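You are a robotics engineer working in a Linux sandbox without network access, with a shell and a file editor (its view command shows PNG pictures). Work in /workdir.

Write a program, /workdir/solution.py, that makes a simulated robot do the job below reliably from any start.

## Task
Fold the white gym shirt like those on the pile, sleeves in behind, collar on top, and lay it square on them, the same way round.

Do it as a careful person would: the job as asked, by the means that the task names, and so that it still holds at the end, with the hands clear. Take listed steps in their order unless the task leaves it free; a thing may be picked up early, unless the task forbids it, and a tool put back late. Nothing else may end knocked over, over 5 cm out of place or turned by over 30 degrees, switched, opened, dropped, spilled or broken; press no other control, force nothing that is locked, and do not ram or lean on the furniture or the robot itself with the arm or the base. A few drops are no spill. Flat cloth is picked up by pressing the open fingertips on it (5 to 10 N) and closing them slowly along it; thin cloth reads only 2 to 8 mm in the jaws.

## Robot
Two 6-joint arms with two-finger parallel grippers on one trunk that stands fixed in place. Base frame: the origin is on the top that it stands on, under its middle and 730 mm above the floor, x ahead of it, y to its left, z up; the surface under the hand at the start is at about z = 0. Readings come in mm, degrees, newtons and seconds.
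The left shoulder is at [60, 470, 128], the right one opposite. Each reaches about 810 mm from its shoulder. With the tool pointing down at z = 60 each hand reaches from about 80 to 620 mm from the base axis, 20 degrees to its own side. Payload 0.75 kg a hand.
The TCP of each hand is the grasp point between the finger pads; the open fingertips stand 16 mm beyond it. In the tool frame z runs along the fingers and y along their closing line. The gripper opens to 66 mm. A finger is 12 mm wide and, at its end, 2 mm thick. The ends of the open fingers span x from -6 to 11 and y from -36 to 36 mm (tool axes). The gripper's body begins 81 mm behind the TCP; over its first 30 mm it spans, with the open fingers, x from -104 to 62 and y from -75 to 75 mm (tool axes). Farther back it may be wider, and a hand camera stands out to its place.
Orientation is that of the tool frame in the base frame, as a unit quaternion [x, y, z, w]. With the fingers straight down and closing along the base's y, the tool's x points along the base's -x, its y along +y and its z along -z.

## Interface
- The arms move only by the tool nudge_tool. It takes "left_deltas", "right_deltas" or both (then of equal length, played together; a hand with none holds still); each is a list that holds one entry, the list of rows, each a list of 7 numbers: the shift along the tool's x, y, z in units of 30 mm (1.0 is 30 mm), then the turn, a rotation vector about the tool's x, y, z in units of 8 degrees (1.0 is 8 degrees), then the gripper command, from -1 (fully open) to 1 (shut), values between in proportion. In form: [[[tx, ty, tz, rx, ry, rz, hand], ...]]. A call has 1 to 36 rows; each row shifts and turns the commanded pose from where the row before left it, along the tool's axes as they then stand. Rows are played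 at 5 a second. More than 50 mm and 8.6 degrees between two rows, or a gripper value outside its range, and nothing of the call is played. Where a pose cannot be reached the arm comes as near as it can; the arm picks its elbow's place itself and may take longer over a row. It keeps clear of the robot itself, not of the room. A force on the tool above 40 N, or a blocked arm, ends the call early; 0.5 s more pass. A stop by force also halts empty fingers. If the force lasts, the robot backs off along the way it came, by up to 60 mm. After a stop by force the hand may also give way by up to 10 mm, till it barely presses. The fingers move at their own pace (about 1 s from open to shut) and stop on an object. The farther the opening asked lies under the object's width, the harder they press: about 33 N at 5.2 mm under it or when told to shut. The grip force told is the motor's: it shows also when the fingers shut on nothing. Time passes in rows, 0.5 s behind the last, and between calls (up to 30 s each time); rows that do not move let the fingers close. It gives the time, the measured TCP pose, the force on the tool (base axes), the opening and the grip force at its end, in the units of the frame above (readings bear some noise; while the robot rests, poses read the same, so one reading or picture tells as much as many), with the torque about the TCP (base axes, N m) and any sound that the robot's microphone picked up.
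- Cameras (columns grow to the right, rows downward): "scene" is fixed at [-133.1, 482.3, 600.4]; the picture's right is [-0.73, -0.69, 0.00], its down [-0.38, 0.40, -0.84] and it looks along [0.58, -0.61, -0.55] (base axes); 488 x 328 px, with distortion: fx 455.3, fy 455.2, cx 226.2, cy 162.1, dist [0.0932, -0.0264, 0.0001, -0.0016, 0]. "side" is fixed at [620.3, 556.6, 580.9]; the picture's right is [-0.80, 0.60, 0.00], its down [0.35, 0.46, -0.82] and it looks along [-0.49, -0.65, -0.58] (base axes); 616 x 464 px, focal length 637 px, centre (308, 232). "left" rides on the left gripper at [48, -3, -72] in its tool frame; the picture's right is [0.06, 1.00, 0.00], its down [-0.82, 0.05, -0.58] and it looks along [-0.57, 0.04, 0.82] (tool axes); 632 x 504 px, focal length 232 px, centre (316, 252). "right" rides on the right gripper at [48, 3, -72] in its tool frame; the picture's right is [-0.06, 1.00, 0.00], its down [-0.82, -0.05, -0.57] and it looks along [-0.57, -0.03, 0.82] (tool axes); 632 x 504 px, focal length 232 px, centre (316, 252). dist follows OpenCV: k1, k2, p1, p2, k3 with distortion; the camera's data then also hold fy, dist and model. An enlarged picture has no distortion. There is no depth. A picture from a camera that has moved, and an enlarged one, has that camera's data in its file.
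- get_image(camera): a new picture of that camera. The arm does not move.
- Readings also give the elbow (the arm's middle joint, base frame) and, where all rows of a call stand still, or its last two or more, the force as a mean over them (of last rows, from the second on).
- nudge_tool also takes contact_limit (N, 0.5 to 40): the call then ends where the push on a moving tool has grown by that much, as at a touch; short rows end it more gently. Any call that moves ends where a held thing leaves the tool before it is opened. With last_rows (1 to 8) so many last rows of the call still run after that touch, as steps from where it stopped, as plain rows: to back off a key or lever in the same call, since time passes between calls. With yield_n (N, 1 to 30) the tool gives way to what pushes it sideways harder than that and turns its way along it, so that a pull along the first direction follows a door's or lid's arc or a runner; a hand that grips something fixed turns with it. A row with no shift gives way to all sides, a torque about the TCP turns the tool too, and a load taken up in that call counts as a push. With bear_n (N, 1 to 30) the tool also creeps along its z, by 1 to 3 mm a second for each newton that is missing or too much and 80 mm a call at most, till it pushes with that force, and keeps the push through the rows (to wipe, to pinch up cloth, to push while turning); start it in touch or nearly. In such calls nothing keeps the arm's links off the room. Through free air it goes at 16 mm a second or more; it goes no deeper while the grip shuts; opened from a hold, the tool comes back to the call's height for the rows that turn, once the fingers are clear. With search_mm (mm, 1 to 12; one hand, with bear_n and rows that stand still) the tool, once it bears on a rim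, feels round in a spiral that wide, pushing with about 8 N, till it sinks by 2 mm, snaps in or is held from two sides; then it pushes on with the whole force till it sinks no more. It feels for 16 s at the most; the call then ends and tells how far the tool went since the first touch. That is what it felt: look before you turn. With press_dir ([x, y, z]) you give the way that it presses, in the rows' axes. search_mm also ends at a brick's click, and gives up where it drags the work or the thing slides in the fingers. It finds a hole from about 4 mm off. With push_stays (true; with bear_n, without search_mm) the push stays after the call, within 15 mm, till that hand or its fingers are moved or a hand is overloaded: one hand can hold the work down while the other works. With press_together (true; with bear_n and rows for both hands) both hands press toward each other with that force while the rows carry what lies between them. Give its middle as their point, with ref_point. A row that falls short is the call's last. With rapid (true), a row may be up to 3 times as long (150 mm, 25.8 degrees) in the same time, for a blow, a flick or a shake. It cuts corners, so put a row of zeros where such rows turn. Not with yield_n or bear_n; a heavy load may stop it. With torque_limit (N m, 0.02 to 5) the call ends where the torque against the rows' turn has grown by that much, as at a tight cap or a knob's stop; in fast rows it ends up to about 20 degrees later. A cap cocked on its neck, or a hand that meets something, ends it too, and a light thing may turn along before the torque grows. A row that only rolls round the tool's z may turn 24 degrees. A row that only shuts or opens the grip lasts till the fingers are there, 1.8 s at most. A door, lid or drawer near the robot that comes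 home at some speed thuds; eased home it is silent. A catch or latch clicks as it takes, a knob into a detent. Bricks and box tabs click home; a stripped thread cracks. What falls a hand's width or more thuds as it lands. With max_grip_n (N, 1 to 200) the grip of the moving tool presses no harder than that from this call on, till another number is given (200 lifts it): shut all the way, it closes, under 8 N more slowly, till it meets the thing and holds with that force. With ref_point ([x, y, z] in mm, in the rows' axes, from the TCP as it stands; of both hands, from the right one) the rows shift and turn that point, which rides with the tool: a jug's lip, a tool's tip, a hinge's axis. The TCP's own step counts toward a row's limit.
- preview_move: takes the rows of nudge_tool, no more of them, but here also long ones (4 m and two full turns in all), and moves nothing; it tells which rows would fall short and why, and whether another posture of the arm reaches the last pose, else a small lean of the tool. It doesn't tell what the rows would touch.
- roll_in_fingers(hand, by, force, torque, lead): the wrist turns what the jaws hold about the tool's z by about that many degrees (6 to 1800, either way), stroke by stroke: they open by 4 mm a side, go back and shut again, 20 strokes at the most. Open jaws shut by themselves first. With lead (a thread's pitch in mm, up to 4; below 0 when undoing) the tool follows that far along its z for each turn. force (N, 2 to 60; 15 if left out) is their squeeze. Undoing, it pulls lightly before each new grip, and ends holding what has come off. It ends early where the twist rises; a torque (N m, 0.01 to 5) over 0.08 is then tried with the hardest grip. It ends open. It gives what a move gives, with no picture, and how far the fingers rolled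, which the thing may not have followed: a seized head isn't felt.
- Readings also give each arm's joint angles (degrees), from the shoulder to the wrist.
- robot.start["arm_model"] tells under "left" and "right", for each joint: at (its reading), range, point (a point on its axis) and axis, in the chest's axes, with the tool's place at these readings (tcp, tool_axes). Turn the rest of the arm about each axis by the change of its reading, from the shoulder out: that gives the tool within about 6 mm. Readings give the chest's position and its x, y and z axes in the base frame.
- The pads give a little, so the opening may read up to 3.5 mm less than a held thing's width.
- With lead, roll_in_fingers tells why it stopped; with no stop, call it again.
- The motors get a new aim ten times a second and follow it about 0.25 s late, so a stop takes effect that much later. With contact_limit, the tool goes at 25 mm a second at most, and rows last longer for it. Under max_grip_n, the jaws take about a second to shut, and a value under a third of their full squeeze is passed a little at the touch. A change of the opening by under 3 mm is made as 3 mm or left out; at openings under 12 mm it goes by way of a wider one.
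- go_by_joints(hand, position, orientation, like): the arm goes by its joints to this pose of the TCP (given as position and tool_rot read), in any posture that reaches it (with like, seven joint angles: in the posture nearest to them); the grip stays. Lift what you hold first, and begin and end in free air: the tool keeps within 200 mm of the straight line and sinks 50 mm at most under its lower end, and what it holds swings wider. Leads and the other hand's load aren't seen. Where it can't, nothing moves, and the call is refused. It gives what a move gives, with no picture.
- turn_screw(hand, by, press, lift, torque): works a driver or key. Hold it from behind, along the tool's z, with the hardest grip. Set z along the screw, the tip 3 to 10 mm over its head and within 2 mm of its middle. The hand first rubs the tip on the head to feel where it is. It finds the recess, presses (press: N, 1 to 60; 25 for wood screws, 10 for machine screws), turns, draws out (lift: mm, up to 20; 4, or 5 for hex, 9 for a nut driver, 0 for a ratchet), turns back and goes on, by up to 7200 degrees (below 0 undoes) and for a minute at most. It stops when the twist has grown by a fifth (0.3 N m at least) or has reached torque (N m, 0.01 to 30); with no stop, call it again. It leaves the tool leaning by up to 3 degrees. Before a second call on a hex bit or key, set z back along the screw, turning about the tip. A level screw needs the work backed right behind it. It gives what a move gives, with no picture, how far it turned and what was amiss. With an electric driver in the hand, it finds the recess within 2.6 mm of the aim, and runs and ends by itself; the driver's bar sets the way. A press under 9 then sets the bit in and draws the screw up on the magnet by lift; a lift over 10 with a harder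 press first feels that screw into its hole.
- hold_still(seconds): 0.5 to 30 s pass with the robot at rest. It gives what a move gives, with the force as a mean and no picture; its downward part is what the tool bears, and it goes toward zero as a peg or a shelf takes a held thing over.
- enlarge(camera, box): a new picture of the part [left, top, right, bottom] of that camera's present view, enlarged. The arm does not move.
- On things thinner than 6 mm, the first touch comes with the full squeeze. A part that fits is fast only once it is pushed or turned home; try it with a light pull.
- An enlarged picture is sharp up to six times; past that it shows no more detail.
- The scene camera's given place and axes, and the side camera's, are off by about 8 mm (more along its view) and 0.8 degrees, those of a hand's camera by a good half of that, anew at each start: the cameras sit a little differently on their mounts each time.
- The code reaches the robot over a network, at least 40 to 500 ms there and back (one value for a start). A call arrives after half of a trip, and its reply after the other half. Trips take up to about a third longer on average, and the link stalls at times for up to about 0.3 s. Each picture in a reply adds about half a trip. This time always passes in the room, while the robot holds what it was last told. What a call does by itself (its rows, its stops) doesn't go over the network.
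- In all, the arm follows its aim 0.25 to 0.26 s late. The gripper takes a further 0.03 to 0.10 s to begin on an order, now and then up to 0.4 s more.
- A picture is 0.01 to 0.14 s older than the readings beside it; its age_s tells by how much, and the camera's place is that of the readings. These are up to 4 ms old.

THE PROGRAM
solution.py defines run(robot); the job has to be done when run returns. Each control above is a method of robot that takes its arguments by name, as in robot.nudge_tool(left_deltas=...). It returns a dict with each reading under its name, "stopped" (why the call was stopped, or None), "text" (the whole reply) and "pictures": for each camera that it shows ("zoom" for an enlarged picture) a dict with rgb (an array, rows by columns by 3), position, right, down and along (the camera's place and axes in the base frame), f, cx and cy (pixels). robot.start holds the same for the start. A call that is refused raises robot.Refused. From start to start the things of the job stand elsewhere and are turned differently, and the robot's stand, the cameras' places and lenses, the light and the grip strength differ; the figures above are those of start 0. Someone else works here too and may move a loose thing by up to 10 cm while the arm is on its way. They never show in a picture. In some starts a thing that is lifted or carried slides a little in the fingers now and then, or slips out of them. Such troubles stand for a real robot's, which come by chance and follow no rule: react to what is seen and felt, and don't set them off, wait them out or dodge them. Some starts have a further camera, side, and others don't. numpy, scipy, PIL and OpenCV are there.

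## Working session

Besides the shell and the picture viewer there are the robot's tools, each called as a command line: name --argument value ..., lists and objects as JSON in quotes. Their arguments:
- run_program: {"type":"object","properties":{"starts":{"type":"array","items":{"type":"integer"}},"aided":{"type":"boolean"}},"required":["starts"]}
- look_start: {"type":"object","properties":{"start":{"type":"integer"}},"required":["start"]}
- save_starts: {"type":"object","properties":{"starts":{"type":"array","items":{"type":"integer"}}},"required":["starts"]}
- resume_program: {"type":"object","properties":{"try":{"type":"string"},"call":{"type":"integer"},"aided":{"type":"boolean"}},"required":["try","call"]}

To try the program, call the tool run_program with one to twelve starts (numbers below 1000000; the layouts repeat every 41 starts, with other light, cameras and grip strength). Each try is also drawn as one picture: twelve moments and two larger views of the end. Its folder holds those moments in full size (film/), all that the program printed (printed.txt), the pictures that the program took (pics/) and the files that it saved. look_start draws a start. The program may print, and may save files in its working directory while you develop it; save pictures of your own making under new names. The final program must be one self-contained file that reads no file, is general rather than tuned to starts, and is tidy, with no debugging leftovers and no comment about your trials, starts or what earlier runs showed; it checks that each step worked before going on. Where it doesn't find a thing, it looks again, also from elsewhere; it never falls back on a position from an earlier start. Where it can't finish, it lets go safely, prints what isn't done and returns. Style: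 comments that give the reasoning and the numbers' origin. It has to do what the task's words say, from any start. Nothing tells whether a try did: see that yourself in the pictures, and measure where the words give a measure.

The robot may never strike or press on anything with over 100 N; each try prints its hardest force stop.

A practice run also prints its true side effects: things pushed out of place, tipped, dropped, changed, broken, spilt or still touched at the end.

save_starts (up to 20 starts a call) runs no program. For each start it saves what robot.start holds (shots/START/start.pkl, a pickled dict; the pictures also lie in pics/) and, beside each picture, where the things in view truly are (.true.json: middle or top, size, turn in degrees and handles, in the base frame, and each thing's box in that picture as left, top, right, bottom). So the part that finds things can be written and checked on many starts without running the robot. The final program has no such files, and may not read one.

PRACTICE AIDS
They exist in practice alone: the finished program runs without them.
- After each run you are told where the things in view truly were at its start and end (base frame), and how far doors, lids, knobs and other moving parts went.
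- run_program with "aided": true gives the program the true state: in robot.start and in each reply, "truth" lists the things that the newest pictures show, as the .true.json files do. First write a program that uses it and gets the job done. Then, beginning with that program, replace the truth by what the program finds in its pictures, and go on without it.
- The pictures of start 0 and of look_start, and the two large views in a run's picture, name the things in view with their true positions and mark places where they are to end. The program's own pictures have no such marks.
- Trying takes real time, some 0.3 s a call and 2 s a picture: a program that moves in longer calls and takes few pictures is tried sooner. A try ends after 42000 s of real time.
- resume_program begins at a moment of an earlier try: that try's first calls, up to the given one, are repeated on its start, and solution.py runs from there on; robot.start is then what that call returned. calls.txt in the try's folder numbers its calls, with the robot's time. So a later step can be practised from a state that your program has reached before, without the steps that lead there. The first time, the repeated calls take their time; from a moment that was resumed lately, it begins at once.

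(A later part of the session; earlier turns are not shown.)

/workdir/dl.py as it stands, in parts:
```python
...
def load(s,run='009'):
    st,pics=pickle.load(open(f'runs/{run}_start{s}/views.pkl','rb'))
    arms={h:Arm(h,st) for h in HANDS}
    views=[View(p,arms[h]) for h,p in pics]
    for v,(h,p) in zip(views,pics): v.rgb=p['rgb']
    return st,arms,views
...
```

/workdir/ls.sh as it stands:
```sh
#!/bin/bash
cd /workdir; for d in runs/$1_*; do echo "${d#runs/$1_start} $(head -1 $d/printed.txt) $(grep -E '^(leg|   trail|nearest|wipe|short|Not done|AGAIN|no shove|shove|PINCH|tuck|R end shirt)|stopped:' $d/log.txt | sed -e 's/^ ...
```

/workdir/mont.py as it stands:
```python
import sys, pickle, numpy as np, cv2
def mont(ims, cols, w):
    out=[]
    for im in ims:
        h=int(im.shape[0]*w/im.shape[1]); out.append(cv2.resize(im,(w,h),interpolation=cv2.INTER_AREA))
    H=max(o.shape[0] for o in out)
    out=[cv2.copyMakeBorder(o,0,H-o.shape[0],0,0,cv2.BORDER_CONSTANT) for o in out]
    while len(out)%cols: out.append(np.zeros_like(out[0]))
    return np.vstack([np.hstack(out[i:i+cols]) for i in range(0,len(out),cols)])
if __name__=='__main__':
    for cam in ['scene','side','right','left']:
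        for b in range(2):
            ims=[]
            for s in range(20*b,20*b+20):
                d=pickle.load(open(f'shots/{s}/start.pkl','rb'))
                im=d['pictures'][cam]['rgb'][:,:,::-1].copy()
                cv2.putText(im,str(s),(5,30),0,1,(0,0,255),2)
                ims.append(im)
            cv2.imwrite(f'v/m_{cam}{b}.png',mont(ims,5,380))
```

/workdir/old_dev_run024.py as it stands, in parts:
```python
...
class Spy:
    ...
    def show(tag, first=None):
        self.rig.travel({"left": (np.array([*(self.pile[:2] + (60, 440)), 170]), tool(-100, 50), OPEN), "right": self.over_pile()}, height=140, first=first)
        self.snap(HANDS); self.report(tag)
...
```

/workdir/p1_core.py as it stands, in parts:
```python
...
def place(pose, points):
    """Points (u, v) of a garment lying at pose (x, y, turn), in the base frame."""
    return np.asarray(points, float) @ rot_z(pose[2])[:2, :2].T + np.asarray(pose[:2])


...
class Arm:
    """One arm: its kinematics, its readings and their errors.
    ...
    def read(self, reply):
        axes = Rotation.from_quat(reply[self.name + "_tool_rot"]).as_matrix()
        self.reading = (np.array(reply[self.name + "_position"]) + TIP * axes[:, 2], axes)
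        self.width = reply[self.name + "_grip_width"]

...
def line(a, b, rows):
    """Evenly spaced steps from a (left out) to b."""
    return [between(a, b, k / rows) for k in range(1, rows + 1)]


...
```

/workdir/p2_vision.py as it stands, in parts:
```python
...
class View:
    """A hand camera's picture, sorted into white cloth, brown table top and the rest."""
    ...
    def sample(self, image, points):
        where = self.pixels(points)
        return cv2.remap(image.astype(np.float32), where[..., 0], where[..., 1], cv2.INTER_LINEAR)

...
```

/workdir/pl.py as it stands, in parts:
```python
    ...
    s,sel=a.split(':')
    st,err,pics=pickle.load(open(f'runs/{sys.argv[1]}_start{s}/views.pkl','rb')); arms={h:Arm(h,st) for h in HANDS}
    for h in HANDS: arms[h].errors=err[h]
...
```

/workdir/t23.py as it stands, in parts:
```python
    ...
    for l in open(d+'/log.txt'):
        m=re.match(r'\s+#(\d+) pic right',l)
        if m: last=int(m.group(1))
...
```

run_program --starts '[478572,448873,743378,974046,236909,15469,872781,895172,712847,903049,607727,861850]'

```text
start 478572: the program ran to its end; ended at 170 s after 126 calls; force stops 0; side effects: none; picture: runs/060_start478572/film.png
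truly, at the start (base frame, mm): white gym shirt middle [344.0, 62.0, 2.0], its own corners (two of the hem, then the upper outer ends) [[106.0, -95.0, 2.0], [120.0, 238.0, 2.0], [470.0, 309.0, 3.0], [448.0, -195.0, 3.0]], the middle of its top edge [547.0, 53.0, 2.0], 100% lying open; folded gym shirt middle [274.0, -377.0, 31.0], turned -79.0 degrees; folded gym shirt middle [288.0, -376.0, 10.0], turned -82.0 degrees; peg basket middle [362.0, 520.0, 35.0], turned -90.0 degrees
truly, at the end (base frame, mm): white gym shirt middle [268.0, -378.0, 53.0], its own corners (two of the hem, then the upper outer ends) [[351.0, -340.0, 52.0], [356.0, -401.0, 50.0], [291.0, -335.0, 50.0], [321.0, -417.0, 56.0]], the middle of its top edge [377.0, -353.0, 43.0], 28% lying open; folded gym shirt middle [274.0, -377.0, 31.0], turned -79.0 degrees; folded gym shirt middle [288.0, -376.0, 10.0], turned -82.0 degrees

start 448873: the program ran to its end; ended at 167 s after 122 calls; force stops 0; side effects: none; picture: runs/060_start448873/film.png
truly, at the start (base frame, mm): white gym shirt middle [437.0, 92.0, 2.0], its own corners (two of the hem, then the upper outer ends) [[200.0, -67.0, 2.0], [212.0, 266.0, 2.0], [561.0, 340.0, 3.0], [543.0, -164.0, 3.0]], the middle of its top edge [640.0, 85.0, 2.0], 100% lying open; folded gym shirt middle [331.0, -371.0, 31.0], turned -96.0 degrees; folded gym shirt middle [340.0, -385.0, 10.0], turned -98.0 degrees; peg basket middle [362.0, 470.0, 35.0], turned -90.0 degrees
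truly, at the end (base frame, mm): white gym shirt middle [323.0, -369.0, 53.0], its own corners (two of the hem, then the upper outer ends) [[401.0, -351.0, 51.0], [387.0, -417.0, 51.0], [345.0, -356.0, 46.0], [366.0, -426.0, 56.0]], the middle of its top edge [443.0, -387.0, 43.0], 29% lying open; folded gym shirt middle [330.0, -371.0, 31.0], turned -96.0 degrees; folded gym shirt middle [340.0, -385.0, 10.0], turned -98.0 degrees; peg basket middle [362.0, 470.0, 35.0], turned -90.0 degrees

start 743378: the program ran to its end; ended at 183 s after 122 calls; force stops 0; side effects: none; picture: runs/060_start743378/film.png
truly, at the start (base frame, mm): white gym shirt middle [379.0, 98.0, 2.0], its own corners (two of the hem, then the upper outer ends) [[151.0, -72.0, 2.0], [145.0, 260.0, 2.0], [490.0, 352.0, 3.0], [498.0, -152.0, 3.0]], the middle of its top edge [582.0, 102.0, 2.0], 100% lying open; folded gym shirt middle [291.0, -322.0, 31.0], turned -115.0 degrees; folded gym shirt middle [295.0, -328.0, 10.0], turned -118.0 degrees; peg basket middle [362.0, 520.0, 35.0], turned -90.0 degrees
truly, at the end (base frame, mm): white gym shirt middle [280.0, -316.0, 53.0], its own corners (two of the hem, then the upper outer ends) [[372.0, -328.0, 51.0], [334.0, -391.0, 50.0], [339.0, -287.0, 51.0], [290.0, -381.0, 55.0]], the middle of its top edge [374.0, -377.0, 43.0], 29% lying open; folded gym shirt middle [291.0, -322.0, 31.0], turned -115.0 degrees; folded gym shirt middle [295.0, -328.0, 10.0], turned -118.0 degrees; peg basket middle [362.0, 520.0, 35.0], turned -90.0 degrees

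start 974046: the program ran to its end; ended at 197 s after 122 calls; force stops 0; side effects: none; picture: runs/060_start974046/film.png
truly, at the start (base frame, mm): white gym shirt middle [399.0, 128.0, 2.0], its own corners (two of the hem, then the upper outer ends) [[141.0, 7.0, 2.0], [202.0, 334.0, 2.0], [558.0, 355.0, 3.0], [465.0, -141.0, 3.0]], the middle of its top edge [598.0, 91.0, 2.0], 100% lying open; folded gym shirt middle [370.0, -293.0, 31.0], turned -96.0 degrees; folded gym shirt middle [379.0, -307.0, 10.0], turned -99.0 degrees; peg basket middle [312.0, 570.0, 35.0], turned -90.0 degrees
truly, at the end (base frame, mm): white gym shirt middle [362.0, -289.0, 54.0], its own corners (two of the hem, then the upper outer ends) [[451.0, -274.0, 51.0], [439.0, -328.0, 50.0], [401.0, -257.0, 50.0], [388.0, -346.0, 57.0]], the middle of its top edge [474.0, -314.0, 43.0], 27% lying open; folded gym shirt middle [370.0, -293.0, 31.0], turned -96.0 degrees; folded gym shirt middle [379.0, -307.0, 10.0], turned -99.0 degrees

start 236909: the program ran to its end; ended at 177 s after 122 calls; force stops 0; side effects: none; picture: runs/060_start236909/film.png
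truly, at the start (base frame, mm): white gym shirt middle [416.0, 111.0, 2.0], its own corners (two of the hem, then the upper outer ends) [[136.0, 55.0, 2.0], [273.0, 359.0, 2.0], [624.0, 294.0, 3.0], [416.0, -166.0, 3.0]], the middle of its top edge [600.0, 28.0, 2.0], 100% lying open; folded gym shirt middle [178.0, -245.0, 31.0], turned -94.0 degrees; folded gym shirt middle [188.0, -257.0, 10.0], turned -97.0 degrees; peg basket middle [362.0, 520.0, 35.0], turned -90.0 degrees
truly, at the end (base frame, mm): white gym shirt middle [170.0, -244.0, 53.0], its own corners (two of the hem, then the upper outer ends) [[256.0, -220.0, 51.0], [247.0, -289.0, 49.0], [209.0, -200.0, 50.0], [207.0, -302.0, 57.0]], the middle of its top edge [283.0, -266.0, 43.0], 28% lying open; folded gym shirt middle [177.0, -245.0, 31.0], turned -94.0 degrees; folded gym shirt middle [188.0, -257.0, 10.0], turned -97.0 degrees; peg basket middle [362.0, 520.0, 35.0], turned -90.0 degrees

start 15469: the program ran to its end; ended at 184 s after 121 calls; force stops 0; side effects: none; picture: runs/060_start15469/film.png
truly, at the start (base frame, mm): white gym shirt middle [365.0, 170.0, 2.0], its own corners (two of the hem, then the upper outer ends) [[207.0, -67.0, 2.0], [89.0, 245.0, 2.0], [383.0, 447.0, 3.0], [561.0, -26.0, 3.0]], the middle of its top edge [555.0, 242.0, 2.0], 100% lying open; folded gym shirt middle [259.0, -235.0, 31.0], turned -82.0 degrees; folded gym shirt middle [273.0, -236.0, 10.0], turned -84.0 degrees; peg basket middle [312.0, 570.0, 35.0], turned -90.0 degrees
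truly, at the end (base frame, mm): white gym shirt middle [258.0, -242.0, 53.0], its own corners (two of the hem, then the upper outer ends) [[358.0, -200.0, 51.0], [351.0, -269.0, 51.0], [295.0, -206.0, 49.0], [290.0, -289.0, 55.0]], the middle of its top edge [366.0, -254.0, 45.0], 27% lying open; folded gym shirt middle [259.0, -235.0, 31.0], turned -82.0 degrees; folded gym shirt middle [273.0, -236.0, 10.0], turned -84.0 degrees; peg basket middle [312.0, 570.0, 35.0], turned -90.0 degrees

start 872781: the program ran to its end; ended at 197 s after 122 calls; force stops 0; side effects: none; picture: runs/060_start872781/film.png
truly, at the start (base frame, mm): white gym shirt middle [347.0, 102.0, 2.0], its own corners (two of the hem, then the upper outer ends) [[95.0, -31.0, 2.0], [140.0, 299.0, 2.0], [495.0, 337.0, 3.0], [426.0, -163.0, 3.0]], the middle of its top edge [548.0, 75.0, 2.0], 100% lying open; folded gym shirt middle [246.0, -242.0, 31.0], turned -67.0 degrees; folded gym shirt middle [259.0, -245.0, 10.0], turned -70.0 degrees; peg basket middle [362.0, 520.0, 35.0], turned -90.0 degrees
truly, at the end (base frame, mm): white gym shirt middle [247.0, -243.0, 54.0], its own corners (two of the hem, then the upper outer ends) [[324.0, -185.0, 51.0], [340.0, -238.0, 51.0], [259.0, -274.0, 51.0], [298.0, -279.0, 64.0]], the middle of its top edge [346.0, -210.0, 44.0], 26% lying open; folded gym shirt middle [246.0, -242.0, 31.0], turned -67.0 degrees; folded gym shirt middle [259.0, -245.0, 10.0], turned -70.0 degrees; peg basket middle [362.0, 520.0, 35.0], turned -90.0 degrees

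start 895172: the program ran to its end; ended at 156 s after 122 calls; force stops 0; side effects: none; picture: runs/060_start895172/film.png
truly, at the start (base frame, mm): white gym shirt middle [371.0, 116.0, 2.0], its own corners (two of the hem, then the upper outer ends) [[114.0, -8.0, 2.0], [172.0, 320.0, 2.0], [528.0, 345.0, 3.0], [440.0, -153.0, 3.0]], the middle of its top edge [571.0, 81.0, 2.0], 100% lying open; folded gym shirt middle [211.0, -263.0, 31.0], turned -104.0 degrees; folded gym shirt middle [218.0, -275.0, 10.0], turned -106.0 degrees; peg basket middle [362.0, 570.0, 35.0], turned -90.0 degrees
truly, at the end (base frame, mm): white gym shirt middle [207.0, -260.0, 54.0], its own corners (two of the hem, then the upper outer ends) [[302.0, -263.0, 51.0], [284.0, -314.0, 51.0], [190.0, -239.0, 47.0], [243.0, -315.0, 58.0]], the middle of its top edge [319.0, -285.0, 43.0], 27% lying open; folded gym shirt middle [211.0, -263.0, 31.0], turned -104.0 degrees; folded gym shirt middle [218.0, -275.0, 10.0], turned -106.0 degrees; peg basket middle [362.0, 570.0, 35.0], turned -90.0 degrees

start 712847: the program ran to its end; ended at 165 s after 122 calls; force stops 0; side effects: none; picture: runs/060_start712847/film.png
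truly, at the start (base frame, mm): white gym shirt middle [356.0, 144.0, 2.0], its own corners (two of the hem, then the upper outer ends) [[94.0, 31.0, 2.0], [166.0, 356.0, 2.0], [522.0, 365.0, 3.0], [414.0, -127.0, 3.0]], the middle of its top edge [554.0, 100.0, 2.0], 100% lying open; folded gym shirt middle [298.0, -245.0, 31.0], turned -100.0 degrees; folded gym shirt middle [306.0, -259.0, 10.0], turned -102.0 degrees; peg basket middle [362.0, 570.0, 35.0], turned -90.0 degrees
truly, at the end (base frame, mm): white gym shirt middle [288.0, -244.0, 53.0], its own corners (two of the hem, then the upper outer ends) [[372.0, -230.0, 50.0], [360.0, -287.0, 51.0], [336.0, -201.0, 51.0], [318.0, -303.0, 56.0]], the middle of its top edge [402.0, -275.0, 43.0], 28% lying open; folded gym shirt middle [297.0, -245.0, 31.0], turned -100.0 degrees; folded gym shirt middle [306.0, -259.0, 10.0], turned -102.0 degrees; peg basket middle [362.0, 570.0, 35.0], turned -90.0 degrees

start 903049: the program ran to its end; ended at 160 s after 122 calls; force stops 0; side effects: none; picture: runs/060_start903049/film.png
truly, at the start (base frame, mm): white gym shirt middle [343.0, 118.0, 2.0], its own corners (two of the hem, then the upper outer ends) [[82.0, 2.0, 2.0], [150.0, 328.0, 2.0], [507.0, 342.0, 3.0], [404.0, -153.0, 3.0]], the middle of its top edge [542.0, 77.0, 2.0], 100% lying open; folded gym shirt middle [435.0, -301.0, 31.0], turned -102.0 degrees; folded gym shirt middle [443.0, -314.0, 10.0], turned -104.0 degrees; peg basket middle [362.0, 520.0, 35.0], turned -90.0 degrees
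truly, at the end (base frame, mm): white gym shirt middle [425.0, -304.0, 54.0], its own corners (two of the hem, then the upper outer ends) [[511.0, -308.0, 51.0], [494.0, -367.0, 51.0], [434.0, -319.0, 46.0], [448.0, -364.0, 59.0]], the middle of its top edge [533.0, -324.0, 43.0], 27% lying open; folded gym shirt middle [435.0, -301.0, 31.0], turned -102.0 degrees; folded gym shirt middle [443.0, -314.0, 10.0], turned -104.0 degrees; peg basket middle [362.0, 520.0, 35.0], turned -90.0 degrees

start 607727: the program ran to its end; ended at 169 s after 122 calls; force stops 0; side effects: none; picture: runs/060_start607727/film.png
truly, at the start (base frame, mm): white gym shirt middle [362.0, 65.0, 2.0], its own corners (two of the hem, then the upper outer ends) [[82.0, 11.0, 2.0], [221.0, 313.0, 2.0], [571.0, 247.0, 3.0], [360.0, -212.0, 3.0]], the middle of its top edge [546.0, -19.0, 2.0], 100% lying open; folded gym shirt middle [321.0, -415.0, 31.0], turned -108.0 degrees; peg basket middle [362.0, 470.0, 35.0], turned -90.0 degrees; folded gym shirt middle [327.0, -424.0, 10.0], turned -111.0 degrees
truly, at the end (base frame, mm): white gym shirt middle [308.0, -412.0, 54.0], its own corners (two of the hem, then the upper outer ends) [[397.0, -407.0, 51.0], [367.0, -466.0, 50.0], [363.0, -380.0, 52.0], [320.0, -478.0, 55.0]], the middle of its top edge [417.0, -462.0, 43.0], 28% lying open; folded gym shirt middle [321.0, -415.0, 31.0], turned -108.0 degrees; folded gym shirt middle [327.0, -424.0, 10.0], turned -111.0 degrees

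start 861850: the program ran to its end; ended at 173 s after 122 calls; force stops 0; side effects: none; picture: runs/060_start861850/film.png
truly, at the start (base frame, mm): white gym shirt middle [327.0, 107.0, 2.0], its own corners (two of the hem, then the upper outer ends) [[100.0, -66.0, 2.0], [91.0, 267.0, 2.0], [435.0, 363.0, 3.0], [449.0, -142.0, 3.0]], the middle of its top edge [530.0, 113.0, 2.0], 100% lying open; peg basket middle [312.0, 470.0, 35.0], turned -90.0 degrees; folded gym shirt middle [337.0, -442.0, 31.0], turned -112.0 degrees; folded gym shirt middle [342.0, -448.0, 10.0], turned -115.0 degrees
truly, at the end (base frame, mm): white gym shirt middle [333.0, -437.0, 53.0], its own corners (two of the hem, then the upper outer ends) [[426.0, -443.0, 51.0], [397.0, -498.0, 50.0], [394.0, -410.0, 51.0], [340.0, -498.0, 56.0]], the middle of its top edge [436.0, -482.0, 43.0], 27% lying open; folded gym shirt middle [337.0, -442.0, 31.0], turned -112.0 degrees; folded gym shirt middle [342.0, -448.0, 10.0], turned -115.0 degrees
```

```bash
cd /workdir; ./ls.sh 060; grep -h alike runs/060_*/log.txt | paste -sd' '; python3 fv.py 060 4
```

```text
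15469  2.8 4|2.8 3.8|2 3.5|4|0 0|-3|t-23 -13 0.8|-1|t-14 -16 0.6|-2|-1|-2|-2|-1|wipe 5 0|short 3.6|Not done: leaving it square on the pile and what follows it: it reaches 34 mm past an edge of the pile|
236909  2.9 3.2|3.8 3.4|4.4 3.7|4.6|0 0|-4|t-10 -3 0.8|-3|t-9 -4 0.7|-3|-2|-3|-1|1|3|wipe 5 0|short 0.6|
448873  2.5 4.1|2.8 3.5|3.4 4.3|3.9|0 0|-2|t-15 -2 1|-1|t-15 -4 0.9|-1|0|0|0|1|2|wipe 5 0|short 8.9|
478572  2 4.1|3.1 3.7|3.4 2.7|3.4|0 0|-4|t8 4 0.9|-2|t5 4 0.9|-2|-1|-2|-1|0|1|wipe 4 0.6|short 0.8|
607727  2.5 2.8|3.7 3.4|3.4 3.4|3.4|0 0|-3|t-29 -9 1|-1|t-22 -10 0.8|-1|0|0|0|2|2|wipe 5 0|short 2.4|
712847  3.2 3.7|2.7 2.9|3.6 3.4|3.4|0 0|-2|t-23 -7 0.9|0|t-12 -7 0.8|0|0|1|-1|0|1|wipe 5 0|short 5.1|
743378  2.9 3.4|2.7 3.6|3.6 3.6|4.4|0 0|-4|t-5 -2 1|-2|t0 -1 1|-2|-1|-2|-1|0|2|wipe 5 0|short -1.7|
861850  3 3.3|3 3.7|4.1 3.7|4.4|0 0|-6|t-10 0 0.8|-4|t-5 1 0.8|-3|-3|-1|-2|0|1|wipe 5 0|short 2.3|
872781  2.8 3.6|3.1 3.9|4.5 3.6|3.4|0 0|-4|t-6 0 0.8|-2|t-5 -0 0.8|-1|-1|0|0|1|2|wipe 5 0|short 2.2|
895172  2.8 3.5|3.1 4.2|2.8 3.8|3.5|0 0|-4|t10 1 0.8|-2|t6 1 1|-2|-1|0|-1|1|3|wipe 5 0|short 6|
903049  2.9 3.6|3.7 3.1|4 3.2|3.9|0 0|-3|t-3 -0 1|-2|t-5 -1 1|-1|-1|0|0|1|2|wipe 5 0|short -4.2|
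974046  2.9 3.2|3.6 4|4.3 3.6|4.3|0 0|-3|t6 3 1|-1|t-2 -2 0.9|-1|-1|1|0|1|2|wipe 5 0|short 2.1|
alike 0.69 alike 0.77 alike 0.71 alike 0.77 alike 0.77 alike 0.66 alike 0.67 alike 0.68 alike 0.67 alike 0.65 alike 0.60
```

View /workdir/v/show.png

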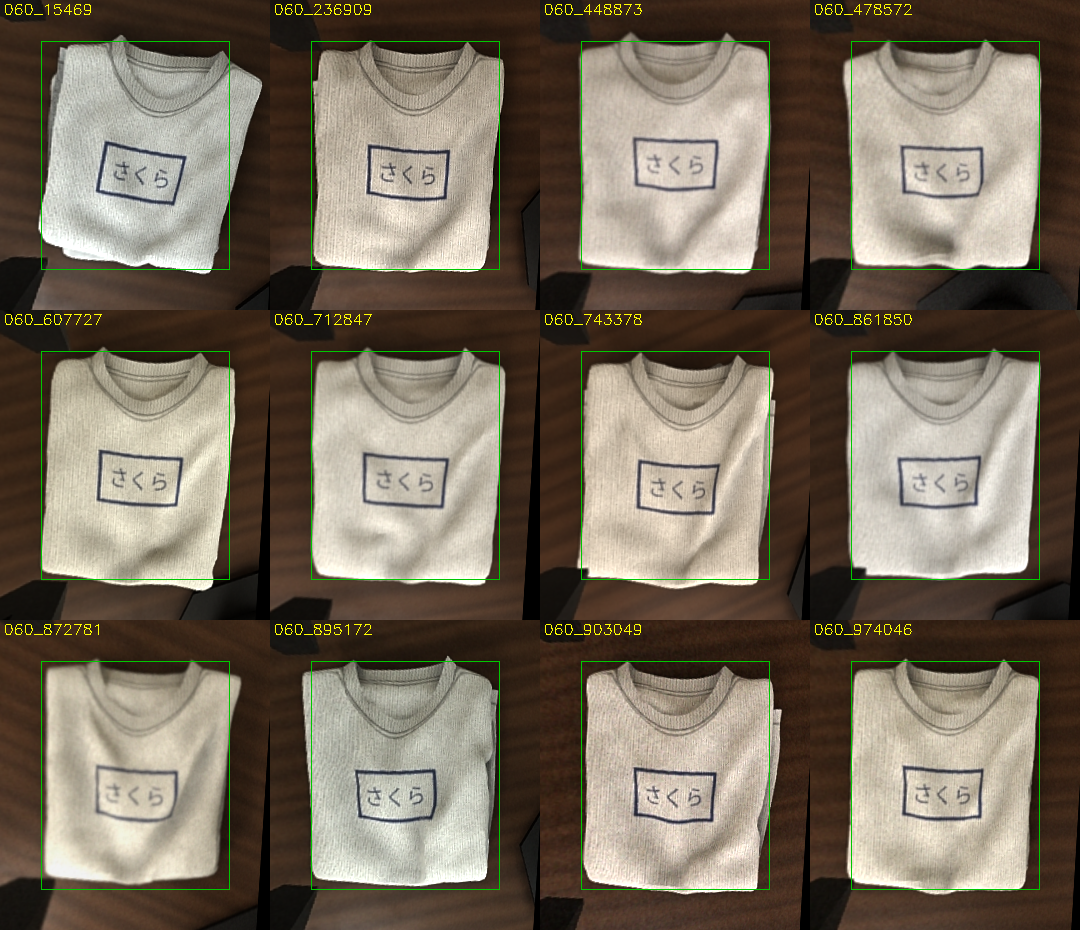

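```bash
cd /workdir && grep -n "" runs/060_start15469/log.txt | sed -n '/^[0-9]*:lack/,$p' | grep -v "#\|darker" | cut -d: -f2- | cut -c1-170; cat pl.py | head -5; grep -n "pic right" runs/060_start15469/log.txt | tail -16 | awk '{print $2}' | paste -sd' '
```

```text
lack -133.64031162974814
beside [ -3.1 203.4] -6.391099213120782
      r tip [445.1 -11.3  87.8] err [-0.7  3.7 13.9] rot [ 0.7 -0.4  0.5] F [1.7 1.7 2.5] w 58.0
   hover right [-2.7 -1.2] 0.80
      r tip [457.   -5.4  13.3] err [-1.4 -2.1 -8.1] rot [-0.6  0.6  0.1] F [-6.8 -8.2 -0.1] w 58.0
      r tip [462.2  -0.4   8.9] err [ 5.1  5.1 -4.5] rot [ 0.8 -0.7 -0. ] F [-7.  -6.8  6.4] w 58.0
      r tip [ 494.  -205.6    6.5] err [ 1.   7.7 -2.3] rot [-0.2  0.4  0.2] F [6.2 5.9 8.5] w 57.8
      r tip [ 326.7 -240.1  245.8] err [ 2.1 -4.5 -4. ] rot [-1.   0.8 -0.2] F [3.8 3.6 3.9] w 66.0
measure [ 512.7 -209.6   10.9] [211.6 193.6] -> [ 509.7 -203.2   12.7  208.3  194.1] borne 0.92
      r tip [ 261.6 -230.3  292.4] err [-4.7 -5.1  2.3] rot [ 0.9 -1.4 -0.5] F [-2.5 -4.2 -5.1] w 66.0
pile [ 267.9 -235.2    7.9] -> [ 267.5 -235.4    7.9]
lack -137.29565466240896
beside [ 0.  -1.5] 4.752339613214787
      r tip [ 413.9 -215.5   82. ] err [0.7 6.2 5. ] rot [-0.  -0.3  0.5] F [2.  1.4 3.1] w 36.0
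   hover right [ 2.6 -1.2] 0.83
      r tip [ 414.7 -222.3   21.9] err [-0.8 -1.1 -0.1] rot [-0.   0.1  0.1] F [1.6 1.4 2.7] w 36.0
      r tip [ 416.2 -222.1    1.2] err [  1.4   0.6 -20.8] rot [ 0.6 -0.6  0. ] F [-1.8  0.8 11.3] w 35.5
      r tip [ 429.9 -218.8    1.4] err [-3.9 -0.7  0.3] rot [-0.   0.9 -0.3] F [-8.2 -4.8 10.7] w 4.0
PINCH {'right': 4.0}
      r tip [ 422.5 -221.8   65.3] err [  4.5  -1.2 -19.4] rot [-1.2  1.6 -0.2] F [ 6.   4.1 -0.2] w 4.0
nearest -97.12762670250335 0 0
      r tip [ 383.  -223.1  112.3] err [-3.1 -0.3  4.3] rot [-0.2  0.2  0.1] F [5.1 5.3 1. ] w 3.8
leg 119 z 112 tw 0 given -3.0
      r tip [ 354.6 -224.8  109.2] err [ 0.5 -0.6  1.3] rot [-0.2 -0.5  0.1] F [5.6 4.7 0.5] w 3.8
   trail -23 -13 0.8
leg 87 z 109 tw 12 given -1.0
      r tip [ 323.2 -226.6  107.9] err [ 1.1 -1.1 -0.1] rot [ 0.  -0.4 -0.5] F [4.  4.8 0.2] w 3.8
   trail -14 -16 0.6
leg 56 z 108 tw 12 given -2.0
      r tip [ 290.9 -226.1  109.2] err [0.6 0.6 1.1] rot [ 0.3 -0.1  0.2] F [ 4.   4.6 -0.4] w 3.8
leg 24 z 109 tw 12 given -1.0
      r tip [ 258.1 -228.9  108.2] err [-0.4  1.7  0.2] rot [ 0.1 -0.4  0.2] F [4.5 5.  0.1] w 3.8
leg -8 z 108 tw 12 given -2.0
      r tip [ 227.2 -235.9  108.3] err [ 0.2 -0.9  0.2] rot [ 0.3 -0.3  0. ] F [ 2.5  5.3 -0.8] w 3.8
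leg -40 z 108 tw 12 given -2.0
      r tip [ 193.  -244.3  109.2] err [-2.4 -5.   1.1] rot [ 0.5 -0.3 -0.2] F [-1.4 -4.7 -2.3] w 3.8
leg -72 z 109 tw 12 given -1.0
      r tip [ 173.6 -239.5   67.5] err [3.1 3.3 5.4] rot [ 0.4 -0.3  0.4] F [2.7 0.  2.3] w 3.8
      r tip [ 181.1 -240.4   52.5] err [-3.3  0.4 -1.5] rot [ 0.   0.2 -0.3] F [-0.8  1.1  3.2] w 3.5
wipe 5 0
      r tip [ 261.3 -224.8  283.6] err [-4.6  0.6 -6.3] rot [-0.6  0.3  0.3] F [-3.7 -3.8 -4.2] w 65.8
overhang 0 43 [-10.9  -4.5   3.6]
overhang 0 43 [-10.9  -4.5   3.6]
short 3.6258738481354165
overhang 0 43 [-10.9  -4.5   3.6]
overhang 1 45 [-10.6  -1.8   6.4]
overhang 2 41 [-5.1  0.5  7.1]
overhang 3 56 [-6.2 13.7 34.1]
      l tip [329.5 202.  174.8] err [ 2.1 -2.5  4.6] rot [ 0.3 -0.7 -0.1] F [ 0.1 -0.3  2.2] w 65.8
      r tip [ 270.  -226.1  291.4] err [ 3.7 -0.6  1.4] rot [-0.1  0.2  0.2] F [-2.1 -3.2 -3.5] w 65.8
Not done: leaving it square on the pile, and what follows it: it reaches 34 mm past an edge of the pile
      l tip [299.1 330.1 207. ] err [ -1.1   0.  -13. ] rot [0.1 1.6 0.5] F [ 0.9  0.8 -3.9] w 65.8
      r tip [ 303.  -327.8  258. ] err [ 2.9  2.2 -1.8] rot [-0.5  0.8 -0.1] F [4.5 2.9 3.5] w 65.8
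END t=184 wall=3812
# pl.py RUN start:n,n,.. start:n.. cols -> views rectified in the shirt's frame of that moment (z=8)
import sys,pickle
exec(''.join(open(f).read() for f in ('p1_core.py','p2_vision.py')))
from mont import mont
ims=[]
#71 #78 #81 #83 #88 #90 #92 #99 #101 #103 #105 #107 #109 #111 #117 #120
```

```bash
cd /workdir && cat > pv.py <<'E'
# pv.py RUN a+b : right-hand views from the pinch on, rectified about the pile (z=10), plus raw
import sys,pickle,re
exec(''.join(open(f).read() for f in ('p1_core.py','p2_vision.py')))
rows=[]
for s in sys.argv[2].split('+'):
    st,err,pics=pickle.load(open(f'runs/{sys.argv[1]}_start{s}/views.pkl','rb'))
    arm=Arm('right',st); arm.errors=err['right']; last=None
    for l in open(f'runs/{sys.argv[1]}_start{s}/log.txt'):
        m=re.match(r'\s+#(\d+) pic right',l)
        if m: last=int(m.group(1))
        if l.startswith('pile '): n0=last
    P=[q for q in pics if q[1]=='right']; i=[q[0] for q in P].index(n0); row=[]
    for n,cam,p,J,T in [P[i-1],P[i]]+P[i+2:i+7]+[P[-1]]:
        rgb=cv2.imdecode(p['rgb'],1); v=View(dict(p,rgb=rgb),arm)
        g=np.stack(np.meshgrid(np.arange(400,-140,-1.8),np.arange(140,-140,-1.8),indexing='ij'),-1)
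        im=v.sample(rgb,np.dstack([place(P[-1][3]['pile'],g),np.full(g.shape[:2],10 if n!=P[-1][0] else 56)]))
        im=np.clip(im*235./np.percentile(im,97),0,255).astype(np.uint8)[...,::-1].copy()
        for x in (140-94,140,140+94): cv2.line(im,(int(x/1.8),0),(int(x/1.8),400),(0,200,0),1)
        cv2.putText(im,f'{s}:{n}',(3,14),0,0.45,(0,255,255),1); row.append(im)
    rows.append(np.hstack(row))
cv2.imwrite('v/show.png',np.vstack(rows))
E
python3 pv.py 060 15469+607727+974046; grep -E "^(measure|fold)" runs/060_start15469/log.txt | cut -c1-170 | tail -6
```

```text
measure [579.8  12.8 183.2   8.6   6.4  82.9  90.3  92.4  94.9] -> [578.2  -2.  180.   18.6   9.8  87.9  89.3  96.9  95.5] borne 0.96
fold right [171.7 -77.2   2. ] [571.9 -87.   24. ] yaw -89 lean 20 roll 0 +10 slack 9 head 10
fold left [173.4  77.3   2. ] [570.1  89.5  24. ] yaw 89 lean 20 roll 0 +10 slack 11 head 52
measure [490.8   2.5   0. ] [225.3 189. ] -> [483.9   0.9   2.3 213.6 192.2] borne 0.95
measure [483.9   0.9   2.3] [213.6 192.2] -> [480.6  -0.5   1.5 211.6 193.6] borne 0.96
measure [ 512.7 -209.6   10.9] [211.6 193.6] -> [ 509.7 -203.2   12.7  208.3  194.1] borne 0.92
```

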